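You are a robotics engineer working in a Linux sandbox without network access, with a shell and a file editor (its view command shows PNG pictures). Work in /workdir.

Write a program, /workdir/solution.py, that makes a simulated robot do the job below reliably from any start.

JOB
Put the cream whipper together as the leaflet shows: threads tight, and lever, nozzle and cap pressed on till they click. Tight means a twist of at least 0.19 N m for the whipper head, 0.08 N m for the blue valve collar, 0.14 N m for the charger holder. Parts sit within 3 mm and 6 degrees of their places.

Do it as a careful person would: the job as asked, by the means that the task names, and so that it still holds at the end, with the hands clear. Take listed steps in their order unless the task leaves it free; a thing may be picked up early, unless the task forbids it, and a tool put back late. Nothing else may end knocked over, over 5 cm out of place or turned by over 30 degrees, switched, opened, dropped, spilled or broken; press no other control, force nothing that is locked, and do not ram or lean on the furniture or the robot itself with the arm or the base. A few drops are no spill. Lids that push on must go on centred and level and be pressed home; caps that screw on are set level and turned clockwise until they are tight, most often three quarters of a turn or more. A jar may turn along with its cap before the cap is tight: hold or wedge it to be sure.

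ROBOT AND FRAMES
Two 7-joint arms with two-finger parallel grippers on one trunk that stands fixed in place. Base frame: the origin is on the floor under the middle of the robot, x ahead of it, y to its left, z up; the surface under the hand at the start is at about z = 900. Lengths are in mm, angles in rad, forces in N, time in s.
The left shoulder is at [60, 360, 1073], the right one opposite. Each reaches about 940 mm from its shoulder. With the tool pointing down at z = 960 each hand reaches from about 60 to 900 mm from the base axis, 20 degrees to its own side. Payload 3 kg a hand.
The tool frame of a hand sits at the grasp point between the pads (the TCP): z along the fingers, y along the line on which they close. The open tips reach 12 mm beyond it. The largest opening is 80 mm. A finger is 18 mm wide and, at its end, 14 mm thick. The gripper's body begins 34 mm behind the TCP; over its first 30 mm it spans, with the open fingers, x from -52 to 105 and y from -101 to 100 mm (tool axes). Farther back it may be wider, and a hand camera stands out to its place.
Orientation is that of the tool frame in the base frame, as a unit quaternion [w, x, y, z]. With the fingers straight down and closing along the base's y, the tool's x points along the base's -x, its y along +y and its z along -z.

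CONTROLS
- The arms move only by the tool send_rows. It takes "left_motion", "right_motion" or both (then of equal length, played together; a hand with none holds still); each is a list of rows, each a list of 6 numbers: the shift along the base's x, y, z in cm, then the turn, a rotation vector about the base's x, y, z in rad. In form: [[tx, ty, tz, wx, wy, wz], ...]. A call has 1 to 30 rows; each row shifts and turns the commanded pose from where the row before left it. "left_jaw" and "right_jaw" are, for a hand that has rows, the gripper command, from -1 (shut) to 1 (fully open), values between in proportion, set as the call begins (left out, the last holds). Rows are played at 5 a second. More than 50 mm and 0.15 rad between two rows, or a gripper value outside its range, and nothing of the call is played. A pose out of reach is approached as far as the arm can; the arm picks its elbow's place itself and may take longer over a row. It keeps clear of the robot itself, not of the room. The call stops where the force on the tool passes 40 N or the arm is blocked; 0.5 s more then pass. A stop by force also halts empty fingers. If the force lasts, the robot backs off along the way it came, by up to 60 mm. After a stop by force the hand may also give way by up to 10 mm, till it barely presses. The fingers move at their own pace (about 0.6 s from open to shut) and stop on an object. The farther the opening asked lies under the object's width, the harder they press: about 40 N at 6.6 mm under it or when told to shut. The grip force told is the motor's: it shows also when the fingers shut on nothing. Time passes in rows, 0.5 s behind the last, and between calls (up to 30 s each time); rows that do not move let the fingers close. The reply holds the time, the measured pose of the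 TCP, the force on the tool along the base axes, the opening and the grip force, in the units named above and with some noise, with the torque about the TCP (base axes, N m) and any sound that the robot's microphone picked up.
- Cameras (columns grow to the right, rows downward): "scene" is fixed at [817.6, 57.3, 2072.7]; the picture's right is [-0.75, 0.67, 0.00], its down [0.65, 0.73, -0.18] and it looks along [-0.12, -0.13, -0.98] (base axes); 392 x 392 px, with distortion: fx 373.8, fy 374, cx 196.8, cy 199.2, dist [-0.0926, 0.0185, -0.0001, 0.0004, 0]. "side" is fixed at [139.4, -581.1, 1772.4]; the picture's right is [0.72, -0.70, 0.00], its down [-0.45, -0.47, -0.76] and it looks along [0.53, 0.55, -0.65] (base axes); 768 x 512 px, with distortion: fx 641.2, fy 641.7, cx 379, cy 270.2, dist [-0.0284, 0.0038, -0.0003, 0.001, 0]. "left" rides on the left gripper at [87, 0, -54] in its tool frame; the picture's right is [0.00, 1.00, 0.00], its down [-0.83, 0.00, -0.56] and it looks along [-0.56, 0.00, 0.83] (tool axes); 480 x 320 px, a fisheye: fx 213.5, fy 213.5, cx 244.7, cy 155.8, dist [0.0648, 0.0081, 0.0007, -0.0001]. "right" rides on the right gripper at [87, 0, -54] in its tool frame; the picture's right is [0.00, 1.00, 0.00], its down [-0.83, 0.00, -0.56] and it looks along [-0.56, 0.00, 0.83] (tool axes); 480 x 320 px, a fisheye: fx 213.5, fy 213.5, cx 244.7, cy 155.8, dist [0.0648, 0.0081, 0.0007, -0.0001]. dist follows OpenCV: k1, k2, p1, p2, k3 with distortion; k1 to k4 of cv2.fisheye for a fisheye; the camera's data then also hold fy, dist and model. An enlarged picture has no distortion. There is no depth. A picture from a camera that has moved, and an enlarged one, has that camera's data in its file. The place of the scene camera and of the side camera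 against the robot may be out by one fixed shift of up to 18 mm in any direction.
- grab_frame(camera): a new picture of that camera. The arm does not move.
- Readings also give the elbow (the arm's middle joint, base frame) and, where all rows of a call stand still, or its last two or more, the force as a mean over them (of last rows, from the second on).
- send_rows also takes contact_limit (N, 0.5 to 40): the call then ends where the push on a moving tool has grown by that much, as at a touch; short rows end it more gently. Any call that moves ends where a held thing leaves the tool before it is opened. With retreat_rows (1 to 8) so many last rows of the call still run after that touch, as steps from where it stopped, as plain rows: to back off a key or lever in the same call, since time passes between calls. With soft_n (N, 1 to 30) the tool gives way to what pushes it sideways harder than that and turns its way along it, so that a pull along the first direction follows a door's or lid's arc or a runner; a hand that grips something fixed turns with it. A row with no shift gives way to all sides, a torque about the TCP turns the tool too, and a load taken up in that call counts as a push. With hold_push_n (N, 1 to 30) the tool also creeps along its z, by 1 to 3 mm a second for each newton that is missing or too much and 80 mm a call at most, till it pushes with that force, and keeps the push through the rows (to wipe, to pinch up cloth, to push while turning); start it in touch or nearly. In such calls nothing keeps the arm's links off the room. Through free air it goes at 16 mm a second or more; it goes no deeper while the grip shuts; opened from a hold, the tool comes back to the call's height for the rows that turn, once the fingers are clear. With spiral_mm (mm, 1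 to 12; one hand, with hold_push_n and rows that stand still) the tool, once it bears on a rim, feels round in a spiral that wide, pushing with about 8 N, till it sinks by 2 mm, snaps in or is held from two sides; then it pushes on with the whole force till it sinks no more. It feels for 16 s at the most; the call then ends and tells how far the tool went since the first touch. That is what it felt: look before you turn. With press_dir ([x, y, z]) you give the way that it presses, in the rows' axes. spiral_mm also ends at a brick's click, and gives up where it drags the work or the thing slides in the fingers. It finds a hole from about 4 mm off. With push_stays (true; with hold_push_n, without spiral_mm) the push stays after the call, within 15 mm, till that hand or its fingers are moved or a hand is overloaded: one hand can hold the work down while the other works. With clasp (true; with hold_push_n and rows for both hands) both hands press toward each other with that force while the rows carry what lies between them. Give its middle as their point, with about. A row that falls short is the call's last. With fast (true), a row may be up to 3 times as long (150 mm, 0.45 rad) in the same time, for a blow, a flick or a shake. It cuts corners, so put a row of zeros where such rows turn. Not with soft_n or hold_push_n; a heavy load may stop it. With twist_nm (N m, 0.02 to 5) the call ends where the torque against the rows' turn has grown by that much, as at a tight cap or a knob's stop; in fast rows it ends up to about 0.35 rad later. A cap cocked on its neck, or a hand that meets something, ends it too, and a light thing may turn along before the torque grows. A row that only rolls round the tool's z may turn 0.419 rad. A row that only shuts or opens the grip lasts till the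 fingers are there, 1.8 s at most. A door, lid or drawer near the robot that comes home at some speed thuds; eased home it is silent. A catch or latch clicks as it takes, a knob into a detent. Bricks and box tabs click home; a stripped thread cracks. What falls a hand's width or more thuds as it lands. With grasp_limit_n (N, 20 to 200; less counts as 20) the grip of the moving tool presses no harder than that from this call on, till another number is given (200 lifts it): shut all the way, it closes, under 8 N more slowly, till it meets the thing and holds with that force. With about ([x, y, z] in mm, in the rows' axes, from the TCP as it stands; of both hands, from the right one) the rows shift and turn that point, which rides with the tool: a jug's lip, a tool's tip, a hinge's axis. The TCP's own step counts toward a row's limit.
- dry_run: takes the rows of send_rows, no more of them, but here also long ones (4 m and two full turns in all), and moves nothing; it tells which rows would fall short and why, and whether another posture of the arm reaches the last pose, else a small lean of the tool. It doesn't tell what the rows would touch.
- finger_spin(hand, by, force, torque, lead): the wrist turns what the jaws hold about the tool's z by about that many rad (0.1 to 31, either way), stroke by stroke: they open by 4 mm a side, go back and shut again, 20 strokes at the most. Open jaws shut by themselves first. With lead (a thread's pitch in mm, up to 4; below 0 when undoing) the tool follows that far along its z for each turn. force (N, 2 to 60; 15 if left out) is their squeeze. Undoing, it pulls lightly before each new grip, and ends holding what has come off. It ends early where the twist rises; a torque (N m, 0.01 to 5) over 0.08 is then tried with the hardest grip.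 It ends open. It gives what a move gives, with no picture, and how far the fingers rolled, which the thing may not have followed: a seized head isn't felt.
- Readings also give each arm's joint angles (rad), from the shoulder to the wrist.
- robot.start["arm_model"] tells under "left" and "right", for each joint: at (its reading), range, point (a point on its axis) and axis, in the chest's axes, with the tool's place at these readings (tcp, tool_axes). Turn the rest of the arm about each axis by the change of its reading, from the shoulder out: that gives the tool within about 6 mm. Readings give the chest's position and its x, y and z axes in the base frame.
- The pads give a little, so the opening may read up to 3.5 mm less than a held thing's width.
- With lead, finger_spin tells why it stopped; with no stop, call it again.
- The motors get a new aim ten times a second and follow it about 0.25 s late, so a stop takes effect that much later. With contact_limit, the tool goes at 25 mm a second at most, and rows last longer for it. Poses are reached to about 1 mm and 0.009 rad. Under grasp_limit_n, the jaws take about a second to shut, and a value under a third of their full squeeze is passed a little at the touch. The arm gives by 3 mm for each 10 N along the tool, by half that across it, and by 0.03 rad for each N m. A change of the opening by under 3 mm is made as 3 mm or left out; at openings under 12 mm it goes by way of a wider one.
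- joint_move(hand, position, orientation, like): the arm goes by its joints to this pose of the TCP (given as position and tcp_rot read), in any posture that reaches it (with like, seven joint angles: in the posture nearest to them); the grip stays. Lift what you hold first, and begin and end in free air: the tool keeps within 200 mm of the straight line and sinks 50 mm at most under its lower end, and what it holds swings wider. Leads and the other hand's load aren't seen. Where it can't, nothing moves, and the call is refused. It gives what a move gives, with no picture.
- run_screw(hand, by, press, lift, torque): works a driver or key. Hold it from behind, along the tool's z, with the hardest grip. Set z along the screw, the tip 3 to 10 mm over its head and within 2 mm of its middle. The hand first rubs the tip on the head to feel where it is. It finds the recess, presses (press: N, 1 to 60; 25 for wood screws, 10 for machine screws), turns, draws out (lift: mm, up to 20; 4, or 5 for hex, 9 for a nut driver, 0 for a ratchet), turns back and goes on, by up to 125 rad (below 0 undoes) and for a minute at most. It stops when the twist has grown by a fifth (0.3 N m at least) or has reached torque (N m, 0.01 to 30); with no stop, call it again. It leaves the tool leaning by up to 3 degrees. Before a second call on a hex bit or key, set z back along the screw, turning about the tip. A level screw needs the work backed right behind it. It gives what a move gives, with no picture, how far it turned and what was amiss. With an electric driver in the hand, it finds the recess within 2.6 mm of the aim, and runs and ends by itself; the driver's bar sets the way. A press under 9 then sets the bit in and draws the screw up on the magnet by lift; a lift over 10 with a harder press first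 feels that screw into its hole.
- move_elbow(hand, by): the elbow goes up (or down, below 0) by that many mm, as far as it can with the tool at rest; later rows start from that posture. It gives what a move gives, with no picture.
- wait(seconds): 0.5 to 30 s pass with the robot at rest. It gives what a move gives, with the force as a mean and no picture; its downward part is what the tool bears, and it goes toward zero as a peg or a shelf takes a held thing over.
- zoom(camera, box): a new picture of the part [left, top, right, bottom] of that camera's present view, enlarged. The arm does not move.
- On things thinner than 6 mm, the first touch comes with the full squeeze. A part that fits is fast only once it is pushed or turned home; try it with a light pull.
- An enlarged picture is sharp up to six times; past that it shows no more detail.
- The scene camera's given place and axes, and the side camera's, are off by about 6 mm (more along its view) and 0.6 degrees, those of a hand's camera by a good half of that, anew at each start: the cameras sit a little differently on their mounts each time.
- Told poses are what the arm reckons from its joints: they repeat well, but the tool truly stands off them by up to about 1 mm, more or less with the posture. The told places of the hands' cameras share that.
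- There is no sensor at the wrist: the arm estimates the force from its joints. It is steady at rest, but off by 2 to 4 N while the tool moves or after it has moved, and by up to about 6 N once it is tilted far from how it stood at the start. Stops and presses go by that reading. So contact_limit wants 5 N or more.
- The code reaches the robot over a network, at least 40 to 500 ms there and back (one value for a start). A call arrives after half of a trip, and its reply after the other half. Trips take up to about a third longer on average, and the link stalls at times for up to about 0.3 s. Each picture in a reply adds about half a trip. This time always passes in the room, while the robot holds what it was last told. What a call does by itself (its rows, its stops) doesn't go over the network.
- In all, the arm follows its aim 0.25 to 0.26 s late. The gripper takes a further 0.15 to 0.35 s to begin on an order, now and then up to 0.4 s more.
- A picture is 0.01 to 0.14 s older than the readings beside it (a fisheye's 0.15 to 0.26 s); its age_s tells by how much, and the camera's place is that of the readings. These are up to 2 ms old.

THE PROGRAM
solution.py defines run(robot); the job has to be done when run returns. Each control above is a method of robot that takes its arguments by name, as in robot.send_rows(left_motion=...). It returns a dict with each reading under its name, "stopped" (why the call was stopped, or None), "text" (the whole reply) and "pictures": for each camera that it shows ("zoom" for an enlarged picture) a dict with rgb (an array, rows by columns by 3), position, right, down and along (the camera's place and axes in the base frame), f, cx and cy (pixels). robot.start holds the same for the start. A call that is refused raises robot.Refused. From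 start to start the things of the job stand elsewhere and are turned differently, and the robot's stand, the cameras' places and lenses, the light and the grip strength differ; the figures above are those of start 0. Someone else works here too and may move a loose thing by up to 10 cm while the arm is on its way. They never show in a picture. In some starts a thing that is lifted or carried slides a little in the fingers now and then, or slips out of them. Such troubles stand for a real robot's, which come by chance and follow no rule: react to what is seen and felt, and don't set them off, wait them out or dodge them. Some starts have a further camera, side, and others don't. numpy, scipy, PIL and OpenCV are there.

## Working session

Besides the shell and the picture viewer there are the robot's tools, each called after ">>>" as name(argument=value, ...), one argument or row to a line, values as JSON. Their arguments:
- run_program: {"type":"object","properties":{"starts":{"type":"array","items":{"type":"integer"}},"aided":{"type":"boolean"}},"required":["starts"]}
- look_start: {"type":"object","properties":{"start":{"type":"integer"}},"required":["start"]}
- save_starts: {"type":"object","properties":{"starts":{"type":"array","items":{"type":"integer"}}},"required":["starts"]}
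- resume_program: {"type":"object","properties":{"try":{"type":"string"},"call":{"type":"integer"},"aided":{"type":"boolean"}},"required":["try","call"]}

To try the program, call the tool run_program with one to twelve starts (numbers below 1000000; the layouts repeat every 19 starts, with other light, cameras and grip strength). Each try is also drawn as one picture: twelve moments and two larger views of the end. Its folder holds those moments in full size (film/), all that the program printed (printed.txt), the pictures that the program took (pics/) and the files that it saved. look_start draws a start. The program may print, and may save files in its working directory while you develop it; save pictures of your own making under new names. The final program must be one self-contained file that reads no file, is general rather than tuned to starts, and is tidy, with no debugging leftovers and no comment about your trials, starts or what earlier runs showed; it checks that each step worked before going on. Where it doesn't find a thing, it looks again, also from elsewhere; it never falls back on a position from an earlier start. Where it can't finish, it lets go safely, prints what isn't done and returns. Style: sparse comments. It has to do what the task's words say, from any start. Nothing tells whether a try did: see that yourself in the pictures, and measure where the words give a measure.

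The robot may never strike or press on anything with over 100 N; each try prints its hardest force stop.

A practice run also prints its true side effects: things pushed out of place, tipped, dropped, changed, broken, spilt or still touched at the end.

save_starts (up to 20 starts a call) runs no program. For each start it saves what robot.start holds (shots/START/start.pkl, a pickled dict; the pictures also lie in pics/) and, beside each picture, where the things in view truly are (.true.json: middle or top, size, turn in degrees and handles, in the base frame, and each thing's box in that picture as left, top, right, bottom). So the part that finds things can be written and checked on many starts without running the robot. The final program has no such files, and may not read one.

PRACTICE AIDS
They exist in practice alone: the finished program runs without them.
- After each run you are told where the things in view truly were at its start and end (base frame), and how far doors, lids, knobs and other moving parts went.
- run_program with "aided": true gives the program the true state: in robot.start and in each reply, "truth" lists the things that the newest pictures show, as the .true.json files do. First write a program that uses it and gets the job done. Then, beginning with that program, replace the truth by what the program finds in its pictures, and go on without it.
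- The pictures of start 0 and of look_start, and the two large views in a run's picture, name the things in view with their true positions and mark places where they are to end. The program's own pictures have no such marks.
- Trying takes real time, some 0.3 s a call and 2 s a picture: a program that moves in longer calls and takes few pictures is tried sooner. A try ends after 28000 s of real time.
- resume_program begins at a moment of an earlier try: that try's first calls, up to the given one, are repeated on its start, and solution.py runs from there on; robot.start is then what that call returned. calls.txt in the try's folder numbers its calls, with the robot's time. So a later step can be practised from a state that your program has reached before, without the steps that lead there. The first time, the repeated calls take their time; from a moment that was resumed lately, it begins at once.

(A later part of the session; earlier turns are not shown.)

```bash
cd /workdir; cat src/d_job.py
```

```text
# The job.

HOLD_HEIGHT = BOARD + 55
BOTTLE_BOX = np.array([((-55, -31, -29), (200, 31, 33))])
SLANTS = range(-42, 43, 6)
MOST_SKEW = 57
# A hand on the head can turn this far before it meets the other hand's camera.
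HEAD_SWEEP = 84
# In this grip (N) the fingers slip on a tight part before its thread could strip.
TIGHTENING_GRIP = 32


def hold_pose(position):
    return moved_to(LEVEL, (position[0] - 2, position[1], HOLD_HEIGHT))


def floor_under(pose):
    return BOARD if pose[2, 3] > BOARD - 10 else COUNTER


def pinching(point, yaw, slant, floor):
    """The tool pose that pinches the point, with the fingertips kept just above the floor."""
    tool = pointing_down(point, yaw) @ turn(y=slant) @ shift(z=-6)
    tips = apply(tool, block((-9, 9), [0], [12]))[:, 2].min()
    return shift(z=max(floor + 2 - tips, 0)) @ tool


def handling(name, pose):
    """How the part is gripped: a lever that has fallen over is taken by its ends, to be righted."""
    return LEVER_BY_ENDS if name == 'lever' and tilt(pose) > 45 else PARTS[name]


def opening_for(name, pose):
    part = handling(name, pose)
    return part.width + part.gap


def grasps(name, pose):
    """Tool poses that pinch the part across its axis, each with its skew against that axis."""
    part = handling(name, pose)
    if name == 'lever':
        yaws = bearing(pose[:3, 0]) + np.array([90, 270] if part is LEVER_BY_ENDS else [0, 180])
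    else:
        yaws = bearing(pose[:3, 2]) + np.array([0, 180]) if 12 < tilt(pose) < 168 else range(0, 360, 15)
    for yaw, slant in product(yaws, SLANTS):
        tool = pinching(apply(pose, part.pinch), yaw, slant, floor_under(pose)) @ shift(y=part.aside)
        yield lean(inverse(tool) @ pose), tool


def way_is_free(arm, opening, tool, obstacles, margin):
    """Whether the hand gets down to the pose and back up again."""
    way = (shift(z=rise) @ tool @ shift(z=-back) for rise, back in product(range(0, 151, 50), (0, 40)))
    return all(arm.clearance(arm.within_reach(pose), opening, obstacles) > margin for pose in way)


def crossing(arm, tool, bottle):
    """How far the arm's wrist comes over to the side of the arm that holds the bottle."""
    return max(arm.side * (bottle[1] - apply(tool, WRIST)[1]), 0)


class Job:
    """Keeps track of the whipper and of the loose parts while the arms fit one part after another."""

    def __init__(self, robot):
        self.robot, latest_reply = robot, dict(robot.start)
        self.arms = [Arm(robot, name, latest_reply) for name in ('left', 'right')]
        self.board = Board([robot.start['pictures'][arm.name] for arm in self.arms])
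        self.loose, self.cups, self.done, self.hindered = {}, [], [], []
        self.whipper, self.taken_from, self.favoured_yaw = None, None, 0
        self.worker, self.holder = self.arms[0], None

    @property
    def ceiling(self):
        """A height above the holding hand, the whipper and the next part, unless that is in the hand."""
        names = list(PARTS)[:len(self.done) + (not self.worker.load)]
        tops = [PARTS[name].seat[2] + PARTS[name].rest + bounds(SHAPES[name])[1][2] for name in names]
        return max(HOLD_HEIGHT + 105, BOARD + max(tops, default=0)) + 20

    def seat(self, name):
        return self.whipper.pose @ shift(*PARTS[name].seat)

    def bodies(self, but=None):
        loose = [body for name, body in self.loose.items() if name != but]
        return loose + [self.whipper] * bool(self.whipper)

    def clutter(self, but=None):
        bodies = [body for name, body in self.loose.items() if name != but] + self.cups
        return np.vstack([np.zeros((0, 3))] + [cloud(body.pieces, body.pose)[::3] for body in bodies])

    def station(self):
        """Points on the whipper and on the hand that holds it."""
        hand = apply(hold_pose(self.whipper.pose[:3, 3]), box_points(hand_boxes(60)))
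        return np.r_[cloud(self.whipper.pieces, self.whipper.pose)[::3], hand]

    # Finding things.

    def overview(self, arm, spot, yaw=0.0):
        pose = pointing_down((*spot[:2], BOARD + 246), yaw) @ shift(x=60)
        arm.travel(arm.raised(pose, self.ceiling), self.ceiling, jaw=80)
        return arm.view((95, 5, 395, 205))

    def scan(self, arm, spot, names, yaw, floors):
        """Looks down at the area round the spot for the named parts; a single one may have fallen over."""
        wide, views = self.overview(arm, spot, yaw), {}
        for floor, name in product(floors, names):
            found = [self.loose[name]] if name in self.loose else []
            if found and floor == COUNTER:
                continue
            for pixel in patches(wide, name, self.board, floor, self.bodies()):
                point, key = wide.point(pixel, floor), tuple(pixel // 20)
                if key not in views:
                    views[key] = arm.look([point], 130 if name == 'bottle' else 95)
                found += [recognise(views[key], name, point, overturned, self.board, self.bodies() + self.cups)
                          for overturned in {False, len(names) == 1 and name in FALLEN}]
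            if found and best_of(found).quality > (GOOD if name in ('bottle', 'head', 'valve') else SURE):
                self.loose[name] = best_of(found)

    def survey(self, names):
        """Searches the board, and then from other sides also the counter round it, for the parts."""
        if self.holder:
            self.let_go()
        for ahead, yaw in ((0, 0), (-150, 0), (0, 60), (100, -30)):
            floors = (BOARD, COUNTER) if ahead and len(names) == 1 else (BOARD,)
            for arm, offsets in zip(self.arms, ((0.6,), (0, -0.6))):
                for offset in offsets:
                    if any(name not in self.loose for name in names):
                        spot = apply(self.board.pose, (ahead, offset * self.board.half[1], 0))
                        self.scan(arm, spot, names, -yaw * arm.side, floors)
                self.withdraw(arm)

    def find(self, name, near):
        """Looks for a part that has gone astray: where it was last, on its seat, then everywhere."""
        if near is not None:
            self.scan(self.worker, near, [name], 0, (BOARD, COUNTER))
            if name not in self.loose:
                body = self.on_seat(name, self.views_from_above(self.worker, self.whipper))
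                if body.quality > SURE:
                    self.loose[name] = body
            if name not in self.loose:
                self.scan(self.worker, near, [name], -100 * self.worker.side, (BOARD, COUNTER))
        if name not in self.loose:
            self.survey([name])
        return name in self.loose

    def on_seat(self, name, views):
        """The best fit of the part where it would rest on the whipper."""
        pose = self.seat(name) @ shift(z=PARTS[name].rest + 2)
        return best_turn(views, name, SHAPES[name], pose, (2, 2, 4, 3, 3), [self.whipper])

    def views_from_above(self, arm, body):
        """Two pictures of the body, with the hand turned a quarter between them."""
        poses = [arm.raised(pointing_down(body.pose[:3, 3], yaw - 15 * arm.side), self.ceiling)
                 for yaw in (-50, 50)]
        points, views = cloud(body.pieces, body.pose), []
        for pose in sorted(poses, key=lambda pose: abs(arm.roll_of(pose) - arm.roll_of(arm.pose))):
            arm.travel(pose, self.ceiling, jaw=80)
            views.append(arm.look(points[points[:, 2] > points[:, 2].max() - 110], 20))
        return views

    def inspect(self, arm, views=None):
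        """Measures where the whipper stands and how its head is turned; returns whether it was seen."""
        views = views or self.views_from_above(arm, self.whipper)
        slack = (3, 3, 0, 0, 0, 4) if self.holder and arm.camera.calibrated else (6, 6, 0, 0, 0, 4)
        body = fit(views, Body(self.whipper.pieces, self.whipper.pose, slack))
        self.whipper.quality = body.quality
        if body.quality > FAIR:
            self.whipper.pose = body.pose
        return body.quality > FAIR

    def find_whipper(self, arm):
        """Measures the whipper where it stood, or else looks for it round that place."""
        if self.inspect(arm):
            return
        stood = self.whipper.pose
        wide, offsets = self.overview(arm, stood[:3, 3]), np.arange(-100, 101, 25)
        tries = [fit([wide], Body(self.whipper.pieces, shift(*offset) @ stood, (10, 10, 0, 0, 0, 10)))
                 for offset in block(offsets, offsets, [0]) if norm(offset) < 115]
        for body in sorted(tries, key=lambda body: -body.quality)[:3]:
            self.whipper.pose = body.pose
            if self.inspect(arm):
                return
        self.whipper.pose = stood
        raise Setback('the bottle is not where it stood')

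    # Holding the bottle.

    def withdraw(self, arm):
        if norm(step_between(arm.pose, arm.park)) > 10:
            arm.travel(arm.park, self.ceiling)

    def let_go(self):
        """Brings the hands to their parking places, the one at the bottle last."""
        for arm in self.arms:
            if arm is not self.holder:
                with suppress(Setback):
                    self.withdraw(arm)
        arm = self.holder
        if arm:
            arm.release(80)
            back = hold_pose(self.whipper.pose[:3, 3]) @ shift(2, 0, -70)
            arm.go(at_height(back, max(back[2, 3], arm.pose[2, 3])), pace=20)
            arm.go(shift(-80, 60 * arm.side) @ at_height(back, BOARD + 186))
            arm.change_posture(arm.park, self.robot.start[f'{arm.name}_joint angles'])
            self.holder = None

    def take_hold(self):
        """Has the other hand grip the bottle from the robot's side, low enough to leave its top free."""
        arm = next(arm for arm in self.arms if arm is not self.worker)
        if self.holder is arm and arm.load and arm.holds():
            return
        self.let_go()
        self.find_whipper(arm)
        hold = hold_pose(self.whipper.pose[:3, 3])
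        ready = at_height(hold, BOARD + 186) @ shift(z=-150)
        arm.travel(pointing_down(ready[:3, 3] + (0, 100 * arm.side, 100)), self.ceiling)
        arm.change_posture(ready, SIDE_POSTURE)
        self.holder = arm
        if not arm.go(hold @ shift(z=-70), pace=10, contact_limit=15):
            view = arm.look(cloud(self.whipper.pieces, self.whipper.pose))
            still_there = fit([view], Body(self.whipper.pieces, self.whipper.pose)).quality > FAINT
            if still_there and not arm.go(hold, pace=5, contact_limit=10):
                self.clasp()
                return
        self.let_go()
        raise Setback('the hand did not get to the bottle')

    def clasp(self):
        """Shuts the holding hand on the bottle, which may shift it a little."""
        self.whipper.quality = 0
        self.holder.take('bottle', BOTTLE_WIDTH)

    def renew_hold(self):
        """Grips the bottle anew if it is seen to have slid in the fingers; returns whether it had."""
        hold = hold_pose(self.whipper.pose[:3, 3])
        slid = abs(step_between(self.holder.pose, hold)[0]) > 4
        if slid:
            self.holder.release(70)
            self.holder.go(hold, pace=5, contact_limit=10)
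            self.clasp()
        return slid

    def spots(self):
        """The bottle's place, and those along the board's near edge to which it can be slid freely."""
        here, clutter = self.whipper.pose[:3, 3], self.clutter()
        if any(body.pose[2, 3] > HOLD_HEIGHT for body in self.loose.values()):
            return [here]
        boxes = np.r_[hand_boxes(60), BOTTLE_BOX]
        least = min(clearance(hold_pose(here), boxes, clutter) - 1, 10)
        along = np.arange(100 - self.board.half[1], self.board.half[1] - 100, 15)
        edge = apply(self.board.pose, block([55 - self.board.half[0]], along, [0]))
        return [here] + [spot for spot in edge if self.holder.stretch(hold_pose(spot)) < REACH - 80
                         and all(clearance(hold_pose(point), boxes, clutter) > least
                                 for point in np.linspace(here, spot, int(norm(spot - here) / 15) + 2))]

    def workable(self, spot, name):
        """Whether the working hand reaches over the whipper with the part, were the bottle at the spot."""
        height = max(bounds(self.whipper.pieces, self.whipper.pose)[1][2], HOLD_HEIGHT + 105)
        return self.worker.stretch(pointing_down((*spot[:2], height + PARTS[name].pinch[2] + 35))) < REACH - 25

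    def slide_bottle(self, spot):
        arm, way = self.holder, spot - self.whipper.pose[:3, 3]
        if norm(way) > 1:
            start = at_height(moved_to(LEVEL, arm.pose[:3, 3]), HOLD_HEIGHT)
            end = shift(*way[:2]) @ start
            try:
                arm.go(shift(z=3) @ start, shift(z=3) @ end, end, pace=20)
            finally:
                self.whipper.pose = shift(*step_between(start, arm.pose)[:2]) @ self.whipper.pose
                self.whipper.quality = 0
            arm.release(65)
            self.clasp()

    # Picking up.

    def room(self, arm, opening, tool, obstacles):
        """The open hand's clearance at a pose low over the board; negative where it cannot be."""
        hand = apply(tool, box_points(hand_boxes(opening)[:3], 40))
        if arm.reaches(tool, tool @ shift(z=-40)) and (hand[:, 2] > self.board.floor(hand) + 3).all():
            return arm.clearance(tool, opening, obstacles)
        return -1

    def possible_grasps(self, arm, name, pose, obstacles):
        """The arm's grasps of the part as (cost, tool pose); the plain grasp costs least."""
        found = []
        for skew, tool in grasps(name, pose):
            room = self.room(arm, opening_for(name, pose), tool, obstacles)
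            if room > 1:
                cost = 10 * skew + 500 * (skew > MOST_SKEW) + 10 * max(5 - room, 0)
                found.append((cost + abs(wrap(hand_yaw(tool) - self.favoured_yaw)) / 5, tool))
        return sorted(found, key=lambda grasp: grasp[0])

    def any_pinch(self, body, obstacles):
        """An opening and a tool pose at which the working hand gets some hold of the body."""
        points, middle, options = cloud(body.pieces, body.pose), middle_of(body), []
        for share, yaw, slant in product((0, 0.6, -0.6), range(0, 360, 15), SLANTS[1::3]):
            tool = pinching(middle + share * (body.pose[:3, 3] - middle), yaw, slant, floor_under(body.pose))
            opening = 2 * abs(apply(inverse(tool), points)[:, 1]).max() + 10
            room = min(self.room(self.worker, opening, pose, obstacles) for pose in (tool, shift(z=40) @ tool))
            if opening < 80 and room > 0:
                options.append((abs(slant) / 10 + abs(share) + opening / 20 - min(room, 6), opening, tool))
        if not options or middle[2] > HOLD_HEIGHT:
            raise Hindrance('it is hemmed in')
        return min(options, key=lambda option: option[0])[1:]

    def slide_free(self, name):
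        """Moves the bottle aside, and slides a part that cannot be picked up toward open space."""
< truncated lines 309-342 >
...it lies')
        _, self.worker, options = min(choices, key=lambda choice: choice[0])
        self.take_hold()
        here, station = self.whipper.pose[:3, 3], self.station()
        spots = [(min(norm(spot - here), 20 + norm(spot - here) / 10) + 40 * (not self.workable(spot, name)), spot)
                 for spot in self.spots()]
        plans = [(cost + effort + 2 * crossing(self.worker, tool, spot) - 45 * margin, tool, spot, margin)
                 for cost, tool in options for effort, spot in spots for margin in (10, 0)]
        opening = opening_for(name, self.loose[name].pose)
        for _, tool, spot, margin in sorted(plans, key=lambda plan: plan[0]):
            if way_is_free(self.worker, opening, tool, station + spot - here, margin):
                self.slide_bottle(spot)
                return tool
        if self.hindered:
            self.slide_free(name)
        raise Hindrance('there is no room to grip it')

    def pick(self, name):
        tool = self.plan_pick(name)
        arm, seen = self.worker, self.loose[name]
        if self.whipper.quality < FAIR:
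            self.find_whipper(arm)
            if self.renew_hold():
                self.find_whipper(arm)
        views = [] if arm.camera.calibrated else self.views_from_above(arm, seen)
        near, floor = tool @ shift(z=-40), floor_under(seen.pose)
        arm.travel(near if floor == BOARD else arm.raised(near, self.ceiling), self.ceiling,
                   jaw=opening_for(name, seen.pose))
        if floor < BOARD and arm.go(near, pace=5, contact_limit=8):
            raise Setback('something on the counter is in the way')
        views.append(arm.look(cloud(seen.pieces, seen.pose), 18))
        body = fit(views, Body(seen.pieces, seen.pose, seen.slack), self.bodies(but=name) + self.cups)
        if body.quality < FAINT:
            raise Setback('it is no longer where it was seen')
        options = [pose for _, pose in grasps(name, body.pose)]
        self.close_on(name, body.pose, min(options, key=lambda pose: norm(step_between(tool, pose)[3:])))
        arm.go(shift(z=25) @ arm.pose, pace=12)

    def close_on(self, name, pose, tool):
        arm, part = self.worker, handling(name, pose)
        arm.go(tool @ shift(z=-28))
        arm.go(tool @ shift(z=-6), pace=5, contact_limit=9)
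        arm.go(tool, pace=3, contact_limit=8)
        if norm(arm.pose[:3, 3] - tool[:3, 3]) > 4:
            raise Setback('the fingers met something on the way to it')
        arm.take(name, part.width)
        held = inverse(moved_to(tool, arm.pose[:3, 3])) @ pose
        arm.held, arm.clicked = shift(y=-apply(held, part.pinch)[1]) @ held, False
        self.taken_from = pose
        del self.loose[name]

    def better_place(self, name):
        """A free place to lay the held part down, turned so that the hand can grip it as needed."""
        arm, obstacles = self.worker, np.r_[self.clutter(), self.station()]
        grid = block(*(np.arange(70 - half, half - 69, 30) for half in self.board.half), [0])
        spots = sorted((spot for spot in apply(self.board.pose, grid) if arm.reaches(pointing_down(spot))),
                       key=lambda spot: norm(spot - arm.shoulder) / 5 - min(norm(obstacles - spot).min(), 140))
        aim, opening = 180 if name in FLAT else 90, arm.width + 20
        slants = sorted(SLANTS, key=lambda slant: abs(tilt(turn(y=slant) @ arm.held) - aim))
        for slant, spot, yaw in product(slants[:5], spots[:30], range(0, 360, 15)):
            pose = pointing_down(spot, -yaw * arm.side) @ turn(y=slant) @ arm.held
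            pose = shift(z=BOARD - bounds(SHAPES[name], pose)[0][2]) @ pose
            tool = pose @ inverse(arm.held)
            if self.room(arm, opening, tool, obstacles) > 5 and way_is_free(arm, opening, tool, obstacles, 5):
                if name in FLAT:
                    return pose
                options = self.possible_grasps(arm, name, pose, obstacles)
                if sum(lean(inverse(grasp) @ pose) < MOST_SKEW + tilt(pose) - 90 for _, grasp in options) > 1:
                    return pose
        raise Hindrance('there is no room to turn it round')

    def set_down(self, name, pose):
        """Sets the part down at the pose if it is in the hand, and lifts the open hand clear."""
        arm = self.worker
        if arm.load:
            tool = pose @ inverse(arm.held)
            arm.travel(shift(z=40) @ tool, self.ceiling)
            arm.go(shift(z=-2) @ tool, pace=3, contact_limit=7)
        arm.release(max(arm.reading('opening') + 6, PARTS[name].width + 12))
        arm.go(shift(z=25) @ arm.pose, pace=12)

    # Fitting.

    def placement(self, name, held):
        """The tool's pose, from the seat, at which the held part is home and the hand has most room."""
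        arm, seat, part = self.worker, self.seat(name), PARTS[name]
        station, options = self.station(), []
        for spin in [0] if name == 'lever' else range(0, 360, 15):
            tool = shift(z=part.entered) @ seat @ turn(z=spin) @ inverse(held)
            righted = pointing_down(tool[:3, 3], hand_yaw(tool)) if name in THREADS else tool
            room = min(arm.clearance(pose, part.width + 7, station) for pose in (tool, righted))
            if room > -1 and arm.reaches(arm.over(tool, self.ceiling)):
                inward = -tool[:2, 2] @ unit(tool[:2, 3] - arm.shoulder[:2])
                options.append((abs(hand_yaw(tool)) / 30 - min(room, 8) + 6 * inward, spin))
        if not options:
            raise Hindrance('the hand has no room to set it on')
        return turn(z=min(options)[1]) @ inverse(held)

    def bring(self, name):
        """Carries the part over its seat and looks at both; returns the tool's pose for setting it on."""
        arm, here = self.worker, self.whipper.pose[:3, 3]
        if not self.workable(here, name):
            arm.go(arm.raised(arm.pose, self.ceiling), pace=30)
            spots = sorted(self.spots(), key=lambda spot: norm(spot - here))
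            self.slide_bottle(next((spot for spot in spots if self.workable(spot, name)), here))
        for _ in range(3):
            placement = self.placement(name, arm.held)
            arm.travel(arm.over(self.seat(name) @ placement, self.ceiling), self.ceiling)
            view = arm.look(cloud(SHAPES[name], arm.pose @ shift(z=8) @ arm.held), 18)
            held, quality = pose_in_hand(view, name, arm.held, [self.whipper])
            if quality < FAINT:
                raise Setback('it has turned in the fingers')
            if held is arm.held:
                break
            arm.held = held
        load = Body(SHAPES[name], view.tool @ arm.held)
        points = cloud(self.whipper.pieces, self.whipper.pose)
        slack = (1, 1, 0, 0, 0, 0.3) if self.whipper.quality > FAIR else (8, 2, 0, 0, 0, 5)
        view = arm.look(points[points[:, 2] > BOARD + 105])
        body = fit([view], Body(self.whipper.pieces, self.whipper.pose, slack), [load])
        if body.quality > FAIR:
            self.whipper = body
        return self.seat(name) @ placement

    def lower(self, name, home):
        """Lowers the part until it bears, feeling for the way in if it is on a rim; whether it got in."""
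        arm, part = self.worker, PARTS[name]

        def entered():
            return arm.foot[2] - self.seat(name)[2, 3] < part.entered

        def touch(target, force):
            return arm.go(at_height(target, home[2, 3] - 8), pace=2, contact_limit=force)

        above = shift(z=part.entered + 10) @ home
        bears = arm.pose[2, 3] > above[2, 3] and arm.go(above, pace=4, contact_limit=8) or touch(home, 7)
        if bears and not entered():
            bears = touch(arm.pose, 10)
        if bears and not entered():
            arm.play([STILL] * 3, hold_push_n=10, spiral_mm=3, press_dir=[0, 0, -1])
        return bears and entered()

    def set_on(self, name):
        for _ in range(3):
            home = self.bring(name)
            if not self.renew_hold() and self.lower(name, home):
                return
        raise Setback('it does not go onto its seat')

    def screw(self, name):
        """Runs the part down in a light grip, then turns on in a firm one; returns the twist felt."""
        arm, part, thread = self.worker, PARTS[name], THREADS[name]
        centre = apply(self.seat(name), part.pinch) + (part.rest + 5) * UP
        middle, sweep = (0, HEAD_SWEEP) if name == 'head' else (arm.easy_yaw(centre) + 20 * arm.side, 220)
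        loose = part.width + 7
        arm.release(loose)
        arm.go(pointing_down(centre, hand_yaw(arm.pose)), pace=5)
        start = pointing_down(centre, middle + sweep / 2)
        arm.roll(arm.roll_of(start) - arm.roll_of(arm.pose), loose)
        for _ in range(int(np.ceil((thread.turns + 0.25) * 360 / sweep))):
            arm.roll(-sweep, part.width - 3, thread.pitch)
            arm.roll(sweep, loose, thread.pitch)
        twists = []
        while len(twists) < 2 or len(twists) < 5 and max(twists) < thread.tight + 0.06:
            arm.roll(-16, 0, grasp_limit_n=TIGHTENING_GRIP)
            gripping = arm.reading('ft_torque')[2]
            arm.grip(loose)
            twists.append(gripping - arm.reading('ft_torque')[2])
        return max(twists)

    def probe(self, name):
        """Touches the top of the released part; returns how far it stands above its place."""
        arm, part = self.worker, PARTS[name]
        top = bounds(SHAPES[name])[1][2]
        tool = self.seat(name) @ self.placement(name, inverse(pointing_down((part.pinch[0], 0, top + 12))))
        arm.go(shift(z=max(tool[2, 3] + 18 - arm.pose[2, 3], 20)) @ arm.pose, pace=15)
        arm.travel(shift(z=18) @ tool, self.ceiling)
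        arm.grip(22 if name == 'gasket' else 0)
        arm.go(shift(z=-8) @ tool, pace=2, contact_limit=7)
        if name in PUSH_FITS and not arm.clicked and abs(arm.pose[2, 3] - tool[2, 3]) < part.entered:
            arm.press(30, 9)
        excess = arm.pose[2, 3] - tool[2, 3]
        arm.go(shift(z=20) @ arm.pose, pace=10)
        return excess

    def fasten(self, name):
        arm, part = self.worker, PARTS[name]
        note = 'clicked on' if name in PUSH_FITS else 'in place'
        if name in THREADS:
            felt = self.screw(name)
            if felt < THREADS[name].tight:
                raise Setback(f'the twist is only {felt:.2f} N m')
            note = f'tight at {felt:.2f} N m'
        elif name in PUSH_FITS and arm.load:
            arm.press(24, part.rest + 5)
        arm.release(part.width + (7 if name in FLAT else 12))
        excess = self.probe(name)
        if abs(excess) > 3:
            raise Setback(f'its top is {excess:+.0f} mm from its place')
        if name in PUSH_FITS and not arm.clicked:
            raise Setback('it did not click')
        print(f'{name}: {note} ({excess:+.1f} mm)')

    def attempt(self, name):
        offset = inverse(self.seat(name)) @ self.loose[name].pose
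        askew = tilt(offset) > 6 or name == 'lever' and abs(bearing(offset[:3, 0])) > 4
        if askew or norm(offset[:2, 3]) > 4 or offset[2, 3] > PARTS[name].entered:
            self.pick(name)
            if lean(self.worker.held) > (8 if name == 'lever' else MOST_SKEW + 4 * (not self.hindered)):
                self.taken_from = self.better_place(name)
                raise Setback('it has to be gripped from another side')
            self.set_on(name)
        else:
            del self.loose[name]
            self.take_hold()
            self.worker.travel(self.worker.over(pointing_down(self.seat(name)[:3, 3]), self.ceiling), self.ceiling)
        self.fasten(name)

    def face_lever_away(self):
        """Turns the whole whipper until the lever's pin points away from the holding hand."""
        arm = self.worker
        remaining = (bearing(self.whipper.pose[:3, 0]) - 180) % 360
        if abs(wrap(remaining)) > 20:
            tool = pointing_down(apply(self.seat('head'), (0, 0, 26)), HEAD_SWEEP / 2)
            arm.travel(tool, self.ceiling, jaw=72)
            self.holder.release(64)
            strokes = int(remaining / HEAD_SWEEP) + 1
            for _ in range(strokes):
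                arm.roll(-remaining / strokes, 54)
                arm.roll(remaining / strokes, 68)
            with suppress(Setback):
                self.clasp()
            self.read_head()

    def read_head(self):
        """Finds out which way the head has come to face."""
        views = self.views_from_above(self.worker, self.whipper)
        self.whipper = best_turn(views, 'head', self.whipper.pieces, self.whipper.pose, (1.5, 1.5, 0, 0, 0))
        self.inspect(self.worker, views)

    def add(self, name):
        """Fits one part, trying again after setbacks, and then also with the hand turned."""
        near, self.hindered, self.worker.clicked = None, [], False
        for yaw in (0, 0, 45, -45, 0, 90, -90) * 2:
            self.favoured_yaw = yaw
            try:
                if name not in self.loose and not self.find(name, near):
                    break
                self.attempt(name)
                return
            except (Setback, self.robot.Refused) as trouble:
                print(f'{name}: {trouble}')
                if isinstance(trouble, Hindrance):
                    self.hindered.append(self.worker)
                with suppress(Setback, self.robot.Refused):
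                    if self.worker is self.holder:
                        self.let_go()
                    else:
                        self.set_down(name, self.taken_from)
                near = self.loose.pop(name, self.worker).pose[:3, 3]
        raise Setback(f'the {name} could not be found or fitted')

    def assemble(self):
        self.survey(list(AREAS))
        if 'bottle' not in self.loose:
            raise Setback('the bottle is nowhere to be seen')
        self.whipper = self.loose.pop('bottle')
        self.cups = [Body(CUPS[name], self.loose[name].pose) for name in CUPS if name in self.loose]
        for name, part in PARTS.items():
            self.add(name)
            self.done.append(name)
            self.whipper.pieces = self.whipper.pieces + placed(SHAPES[name], shift(*part.seat))
            if name == 'head':
                self.read_head()
                self.face_lever_away()
            else:
                self.inspect(self.worker)

    def stand_clear(self):
        with suppress(Setback, self.robot.Refused):
            if self.worker.load in PARTS:
                self.set_down(self.worker.load, self.taken_from)
        with suppress(Setback, self.robot.Refused):
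            self.let_go()


def run(robot):
    job = Job(robot)
    try:
        job.assemble()
    except Exception as trouble:
        print(f'Stopped: {trouble}.')
    job.stand_clear()
    missing = [name for name in PARTS if name not in job.done]
    print(f'Not fitted: {", ".join(missing)}.' if missing else 'The whipper is assembled.')
```

```bash
cd /workdir; sed -n 305,345p src/d_job.py
```

```text
        return min(options, key=lambda option: option[0])[1:]

    def slide_free(self, name):
        """Moves the bottle aside, and slides a part that cannot be picked up toward open space."""
        middle = middle_of(self.loose[name])
        arm = min(self.arms, key=lambda arm: norm(middle - arm.shoulder) + 500 * self.hindered.count(arm))
        self.worker = arm
        self.take_hold()
        self.slide_bottle(min(self.spots(),
                              key=lambda spot: abs(abs(spot[1] - middle[1]) - 200) + arm.side * spot[1] / 5))
        self.let_go()
        obstacles = np.r_[self.clutter(but=name), cloud(self.whipper.pieces, self.whipper.pose)]
        opening, *way = self.any_pinch(self.loose[name], obstacles)

        def openness(pose):
            space = min(norm(obstacles - pose[:3, 3]).min(), abs(self.board.margin(pose[:3, 3])), 130)
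            strain = max(arm.stretch(pose) - REACH + 150, 0) / 5 + norm(pose[:3, 3] - middle) / 20
            return space - strain - 500 * (self.room(arm, opening, pose, obstacles) < 0)

        for _ in range(8):
            way.append(max([way[-1]] + [shift(*step) @ way[-1] for step in circle(12, 0, 16)], key=openness))
        arm.travel(shift(z=40) @ way[0], self.ceiling, jaw=opening, contact_limit=10)
        if not arm.go(way[0], pace=4, contact_limit=8):
            arm.grip(0, grasp_limit_n=20)
            arm.go(*way, pace=4, contact_limit=8)

    def plan_pick(self, name):
        """Chooses a hand and a grasp, and has the other hand hold the bottle where it leaves room."""
        choices = []
        for arm in self.arms:
            options = self.possible_grasps(arm, name, self.loose[name].pose, self.clutter(but=name))
            if options:
                cost, tool = options[0]
                cost += 3 * crossing(arm, tool, self.whipper.pose[:3, 3]) + 150 * (arm is self.holder)
                choices.append((cost + 500 * self.hindered.count(arm), arm, options))
        if not choices:
            self.slide_free(name)
            raise Setback('no hand can grip it the way it lies')
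        _, self.worker, options = min(choices, key=lambda choice: choice[0])
        self.take_hold()
        here, station = self.whipper.pose[:3, 3], self.station()
```

```bash
cd /workdir; cat src/a_geom.py src/c_arm.py
```

```text
"""Puts the cream whipper together: one hand holds the bottle while the other fits the parts."""
from collections import namedtuple
from contextlib import suppress
from dataclasses import dataclass
from itertools import product

import cv2
import numpy as np
from scipy.spatial import ConvexHull
from scipy.spatial.transform import Rotation

COUNTER = 900.0
BOARD = COUNTER + 64.0
UP = np.array([0.0, 0.0, 1.0])


# Poses are 4 x 4 matrices in mm; angles are in degrees unless they go to the robot.

def frame(position=(0, 0, 0), axes=np.eye(3)):
    pose = np.eye(4)
    pose[:3, :3], pose[:3, 3] = axes, position
    return pose


def shift(x=0.0, y=0.0, z=0.0):
    return frame((x, y, z))


def twist(step):
    return frame(step[:3], cv2.Rodrigues(np.array(step[3:], float))[0])


def turn(x=0.0, y=0.0, z=0.0):
    return twist(np.radians([0, 0, 0, x, y, z]))


def inverse(pose):
    return frame(-pose[:3, 3] @ pose[:3, :3], pose[:3, :3].T)


def apply(pose, points):
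    return np.asarray(points) @ pose[:3, :3].T + pose[:3, 3]


def moved_to(pose, position):
    return frame(position, pose[:3, :3])


def step_between(start, end):
    spin = Rotation.from_matrix(end[:3, :3] @ start[:3, :3].T).as_rotvec()
    return np.r_[end[:3, 3] - start[:3, 3], spin]


def stepped(pose, step):
    return frame(pose[:3, 3] + step[:3], twist(step)[:3, :3] @ pose[:3, :3])


def norm(vector):
    return np.linalg.norm(vector, axis=-1)


def unit(vector):
    return vector / np.maximum(norm(vector), 1e-9)[..., None]


def bearing(vector):
    return np.degrees(np.arctan2(vector[1], vector[0]))


def wrap(angle):
    return (angle + 180) % 360 - 180


def tilt(pose):
    return np.degrees(np.arccos(np.clip(pose[2, 2], -1, 1)))


DOWN = turn(y=180)
LEVEL = frame(axes=[[0, 0, 1], [0, -1, 0], [1, 0, 0]])


class Piece:
    """A convex piece of a thing; rims are further edges on its top, as (radius, centre)."""

    def __init__(self, colour, corners, rims=()):
        self.colour, self.corners, self.rims = colour, np.array(corners, float), rims
        self.planes = np.unique(ConvexHull(self.corners).equations.round(4), axis=0)


def circle(radius, centre, count=40):
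    angles = np.linspace(0, 2 * np.pi, count, endpoint=False)
    return np.c_[np.cos(angles), np.sin(angles), 0 * angles] * radius + centre


def lathe(colour, *profile, at=(0, 0), rims=()):
    corners = np.vstack([circle(r, (*at, z)) for r, z in profile])
    return Piece(colour, corners, [(r, (*at, profile[-1][1])) for r in rims])


def block(xs, ys, zs):
    return np.array([(x, y, z) for x in xs for y in ys for z in zs], float)


BOTTLE_WIDTH = 60
VALVE_BOSS, CHARGER_BOSS, PIN = (0, 15.7), (0, -15.2), (-19.7, 0)
SHAPES = {
    'bottle': [lathe('steel', (30.3, 0), (30.3, 107.5), (28.3, 115.5), (23.2, 122.4)),
               lathe('steel', (22.1, 122.4), (22.1, 137.7), rims=(22, 18.2))],
    'gasket': [lathe('red', (16.3, 0), (16.3, 8)), lathe('red', (21.5, 8), (21.5, 11))],
    'head': [lathe('black', (29.2, 0), (29.2, 23.5), (25.6, 26.8)),
             lathe('steel', (9.05, 26.8), (9.05, 37), at=VALVE_BOSS, rims=(6.6,)),
             lathe('steel', (9.6, 26.8), (9.6, 37), at=CHARGER_BOSS, rims=(7.25,)),
             lathe('steel', (3, 26.8), (3, 35), (2.2, 36.8), at=PIN)],
    'valve': [lathe('brass', (4.25, 0), (5.15, 11.5)), lathe('brass', (6, 11.5), (6, 23.5), (5, 25.6))],
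    'collar': [lathe('blue', (12.5, 0), (12.5, 25.5), (10.1, 27.5)),
               lathe('blue', (5.6, 27.5), (5.6, 36.4), (4.5, 38.2))],
    'lever': [lathe('blue', (6.55, 0), (6.55, 12.3), (5.6, 16)),
              Piece('blue', np.vstack([block([x], [-y, y], [0.6, 8.2]) for x, y in
                                       ((-4, 5.05), (-39.9, 7.1), (-42.3, 5.8), (-43.7, 3.4))]))],
    'charger': [lathe('steel', (4.3, 0), (4.3, 11.1)),
                lathe('steel', (4.3, 11.1), (7.45, 15.4), (9, 21.3), (9, 58), (7.4, 62.9), (3.1, 65.6))],
    'holder': [lathe('black', (13, 0), (13.45, 65), (12.2, 70.2), (7.6, 72.3))],
    'nozzle': [lathe('white', (9.6, 0), (9.6, 12), (9, 24), (5.5, 44.1))],
    'cap': [lathe('red', (9.55, 0), (9.55, 12.6), (6, 16))],
}
CUPS = {'valve': [lathe('wood', (10, 0), (10, 8.5))], 'charger': [lathe('wood', (12, 0), (12, 11.5))]}

# seat: the part's final place from the bottle's foot; rest: how far above it the part rests unfastened;
# entered: how far above it the part is past the rim; pinch: where it is gripped; width: its width there;
# gap: how much wider the jaws are on their way to it; aside: how far off its axis they shut.
# The soft gasket is taken by its wall, with one finger in its bore, so that it stays round.
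Part = namedtuple('Part', 'seat rest entered pinch width gap aside', defaults=(16, 0))
PARTS = {
    'gasket': Part((0, 0, 130), 0, 7.5, (0, 0, 11.7), 11.7, 5, 15.5),
    'head': Part((0, 0, 123), 8, 11.3, (0, 0, 15), 58.4),
    'valve': Part((*VALVE_BOSS, 148), 0, 7, (0, 0, 21), 12),
    'collar': Part((*VALVE_BOSS, 149.5), 4.5, 7.5, (0, 0, 20), 25),
    'lever': Part((*PIN, 149.5), 0.5, 5, (-6, 0, 8), 13),
    'charger': Part((*CHARGER_BOSS, 148), 0, 6, (0, 0, 46), 18),
    'holder': Part((*CHARGER_BOSS, 149.5), 4.5, 7.5, (0, 0, 52), 26.6),
    'nozzle': Part((*VALVE_BOSS, 177.5), 4, 7.5, (0, 0, 19), 19),
    'cap': Part((*VALVE_BOSS, 213), 2, 5, (0, 0, 8), 19),
}
Thread = namedtuple('Thread', 'turns pitch tight')
THREADS = {'head': Thread(2.5, 3, 0.19), 'collar': Thread(3, 1.5, 0.08), 'holder': Thread(3, 1.5, 0.14)}
PUSH_FITS = ('lever', 'nozzle', 'cap')
KEYED = ('head', 'lever')
FLAT = ('gasket', 'head', 'lever')
ON_SIDE, ASLANT, ON_TOP = turn(x=90), turn(x=30), turn(x=180)
FALLEN = {'head': [ON_SIDE], 'valve': [ON_SIDE, ASLANT], 'collar': [ON_SIDE], 'charger': [ON_SIDE, ASLANT],
          'lever': [ON_SIDE, turn(x=-90), ON_TOP @ turn(y=11.6)], 'holder': [ON_SIDE],
          'nozzle': [turn(x=92)], 'cap': [ON_SIDE, ON_TOP]}
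LEVER_BY_ENDS = PARTS['lever']._replace(pinch=(-18.6, 0, 5), width=50)


def placed(pieces, pose):
    return [Piece(piece.colour, apply(pose, piece.corners), [(r, apply(pose, at)) for r, at in piece.rims])
            for piece in pieces]


def cloud(pieces, pose=np.eye(4)):
    """Points all over the surface of the pieces."""
    lines = [np.linspace(piece.corners, np.roll(piece.corners, 40, 0), 3, endpoint=False) for piece in pieces]
    return apply(pose, np.hstack(lines).reshape(-1, 3))


def bounds(pieces, pose=np.eye(4)):
    points = cloud(pieces, pose)
    return points.min(0), points.max(0)


# Moving.

REACH = 705
SIDE_POSTURE = [0.7, 0.1, 0.1, 2.35, -2.2, 1.1, -0.55]
STILL = np.zeros(6)
WRIST = (0, 0, -207)
FOREARM_BOX = np.array([((-200, -92, -52), (52, 92, 52))])


class Setback(Exception):
    """Something went wrong that another attempt may put right."""


class Hindrance(Setback):
    """A lack of room or reach, which the other hand may not have."""


def hand_boxes(opening):
    """Boxes, as (low, high) in the tool frame, round the body, camera, wrist and fingers."""
    boxes = [((-52, -101, -140), (40, 101, -34)), ((40, -30, -100), (105, 30, -34)),
             ((-60, -60, -260), (60, 60, -140))]
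    for half_width, thickness, back, front in ((9, 14, -10, 12), (11, 28, -34, -10)):
        for near in (opening / 2, -opening / 2 - thickness):
            boxes.append(((-half_width, near, back), (half_width, near + thickness, front)))
    return np.array(boxes, float)


def box_points(boxes, spacing=20):
    return np.vstack([block(*(np.linspace(a, b, int((b - a) / spacing) + 2) for a, b in zip(*box)))
                      for box in boxes])


def clearance(pose, boxes, points):
    local = apply(inverse(pose), points)[:, None]
    return np.maximum(boxes[:, 0] - local, local - boxes[:, 1]).max(2).min(initial=100)


def hand_yaw(pose):
    return wrap(bearing(pose[:3, 1]) - 90)


def lean(pose):
    return 180 - tilt(pose)


def pointing_down(position, yaw=0.0):
    return shift(*position) @ turn(z=yaw) @ DOWN


def at_height(pose, height):
    return moved_to(pose, (*pose[:2, 3], height))


def interpolate(poses, pace):
    for start, end in zip(poses, poses[1:]):
        step = step_between(start, end)
        count = int(max(norm(step[:3]) / pace, norm(step[3:]) / 0.12)) + 1
        yield from (stepped(start, step * (index + 1) / count) for index in range(count))


class Arm:
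    """One arm; load names the thing in its fingers, with its width and its pose (held) in the tool frame."""

    def __init__(self, robot, name, reply):
        self.robot, self.name, self.reply = robot, name, reply
        self.side = 1 if name == 'left' else -1
        self.shoulder = np.array([60.0, 360.0 * self.side, 1073.0])
        self.park = pointing_down((430, 400 * self.side, 1260))
        self.camera = Camera(robot.start['pictures'][name])
        self.load, self.width, self.held, self.clicked = None, 0, np.eye(4), False

    def reading(self, key):
        return self.reply[f'{self.name}_{key}']

    @property
    def pose(self):
        w, x, y, z = self.reading('tcp_rot')
        return frame(self.reading('position'), Rotation.from_quat([x, y, z, w]).as_matrix())

    @property
    def foot(self):
        return (self.pose @ self.held)[:3, 3]

    def holds(self):
        return self.reading('finger_force') > 3 and abs(self.reading('opening') + 1 - self.width) < 4

    def hinge(self, pose):
        """Where the forearm ends with the tool at this pose."""
        return apply(pose, WRIST + 88 * unit(apply(inverse(pose), self.shoulder) * (1, 1, 0)))

    def stretch(self, pose):
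        return norm(self.hinge(pose) - self.shoulder)

    def clearance(self, pose, opening, points):
        """How far the points are from the hand and the forearm, which bulges toward the other arm."""
        along = unit(self.hinge(pose) - self.shoulder - 150 * UP)
        across = unit(np.cross(along, pose[:3, 2]))
        forearm = frame(self.hinge(pose) - 38 * self.side * across, np.c_[along, across, np.cross(along, across)])
        return min(clearance(pose, hand_boxes(opening), points), clearance(forearm, FOREARM_BOX, points))

    def within_reach(self, pose, reach=REACH):
        while self.stretch(pose) > reach:
            pose = shift(*2 * unit(self.shoulder[:2] - pose[:2, 3])) @ pose
        return pose

    def easy_yaw(self, position):
        """The yaw at which the last joint is in the middle of its range."""
        return bearing(position - self.shoulder) - 45 * self.side

    def roll_of(self, pose):
        return wrap(hand_yaw(pose) - self.easy_yaw(pose[:3, 3]))

    def reaches(self, *poses):
        return all(self.stretch(pose) <= REACH and abs(self.roll_of(pose)) < 152 - lean(pose) / 2
                   for pose in poses)

    def play(self, steps, jaw=None, **options):
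        """Sends steps (mm and rad) as rows; returns why they were stopped, if they were."""
        options[f'{self.name}_motion'] = (np.array(steps) / np.repeat([10, 1], 3)).tolist()
        if jaw is not None:
            options[f'{self.name}_jaw'] = min(jaw / 40 - 1, 1)
        self.reply.update(self.robot.send_rows(**options))
        self.clicked |= any(line.startswith('heard') and ('snap' in line or 'click' in line)
                            for line in self.reply['text'].splitlines())
        if self.load and not self.holds():
            lost, self.load = self.load, None
            raise Setback(f'the {lost} is not in the fingers')
        return self.reply['stopped']

    def go(self, *poses, pace=45, **options):
        """Moves through the poses, by pace mm a row; returns whether a touch ended the move."""
        reach = np.clip(max(self.stretch(self.pose), self.stretch(poses[-1])) + 1, REACH, REACH + 8)
        path = [self.within_reach(pose, reach) for pose in interpolate([self.pose, *poses], pace)]
        path = list(interpolate([self.pose, *path], 47))
        for _ in range(len(path) // 29 + 4):
            batch = path[:29]
            steps = [step_between(*pair) for pair in zip([self.pose, *batch], batch)]
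            stopped = self.play([*steps, STILL], **options)
            if stopped and 'left the tool' in stopped:
                self.play([STILL, STILL])
                path = path[np.argmin([norm(step_between(self.pose, pose)) for pose in batch]):]
            elif stopped and 'contact_limit' in options:
                return True
            elif stopped or norm(self.pose[:3, 3] - batch[-1][:3, 3]) > 15:
                raise Hindrance(f'the {self.name} arm fell short ({stopped or "out of reach"})')
            else:
                path = path[29:]
            if not path:
                return False
        raise Setback(f'the {self.name} arm keeps being stopped')

    def over(self, pose, ceiling):
        """The pose, at the height at which the hand and its load are just above the ceiling."""
        points = box_points(hand_boxes(80), 300)
        if self.load:
            points = np.r_[points, cloud(SHAPES[self.load], self.held)]
        return shift(z=ceiling - apply(pose, points)[:, 2].min()) @ pose

    def raised(self, pose, ceiling):
        return at_height(pose, max(pose[2, 3], self.over(pose, ceiling)[2, 3]))

    def travel(self, target, ceiling, **options):
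        """Goes to the target above the ceiling, rolling the way that the wrist allows."""
        start, end = self.raised(self.pose, ceiling), self.raised(target, ceiling)
        way = [start, end, self.within_reach(target)]
        if abs(self.roll_of(start) - self.roll_of(end)) > 120:
            half = (start[:3, 3] + end[:3, 3]) / 2
            yaw = self.easy_yaw(half) + (self.roll_of(start) + self.roll_of(end)) / 2
            way.insert(1, pointing_down(half, yaw))
        self.go(*way, pace=30 if self.load else 42, **options)

    def grip(self, opening, **options):
        self.play([STILL], jaw=opening, **options)

    def take(self, name, width):
        """Grips the thing; the gasket lightly, or the finger would wedge in its bore."""
        self.load, self.width = name, width
        self.grip(0, grasp_limit_n=20 if name == 'gasket' else 200)

    def release(self, opening):
        self.load = None
        self.grip(opening)

    def roll(self, angle, jaw, pitch=0.0, **options):
        """Sets the jaws, then turns about the vertical, following a thread of the given pitch."""
        count = int(abs(angle) / 23) + 1
        step = np.array([0, 0, pitch * angle / 360, 0, 0, np.radians(angle)]) / count
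        self.play([STILL] + [step] * count, jaw=jaw, **options)

    def press(self, force, travel):
        """Pushes down by stages until a click, the force or the travel is reached, then eases off."""
        start, idle, pushed = self.pose[2, 3], self.reading('force')[2], 0
        while (not self.clicked and pushed < 24 and start - self.pose[2, 3] < travel
               and self.reading('force')[2] - idle < force):
            if self.play([(0, 0, -1, 0, 0, 0)] * 2):
                return
            pushed += 2
        self.play([(0, 0, pushed - (start - self.pose[2, 3]), 0, 0, 0)])

    def change_posture(self, pose, like):
        x, y, z, w = Rotation.from_matrix(pose[:3, :3]).as_quat().tolist()
        self.reply.update(self.robot.joint_move(hand=self.name, position=pose[:3, 3].tolist(),
                                                orientation=[w, x, y, z], like=list(like)))

    def view(self, box):
        picture = self.robot.zoom(camera=self.name, box=[float(edge) for edge in box])['pictures']['zoom']
        view = View(picture, self.camera, self.reading('position'))
        view.screens = [Body(finger_pieces(self.reading('opening')), view.tool)]
        return view

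    def look(self, points, margin=12):
        """An enlarged picture of the points, with a margin (mm) round them."""
        local = apply(inverse(self.pose @ MOUNT), points)
        pixels = self.camera.pixels(local)
        half = np.ptp(pixels, axis=0).max() / 2 + margin * self.camera.lens['f'] / norm(local).mean()
        half = np.clip(half, 39, 130)
        size = np.array(self.camera.lens['rgb'].shape[1::-1])
        centre = np.clip((pixels.min(0) + pixels.max(0)) / 2, half, size - half)
        return self.view([*centre - half, *centre + half])
```

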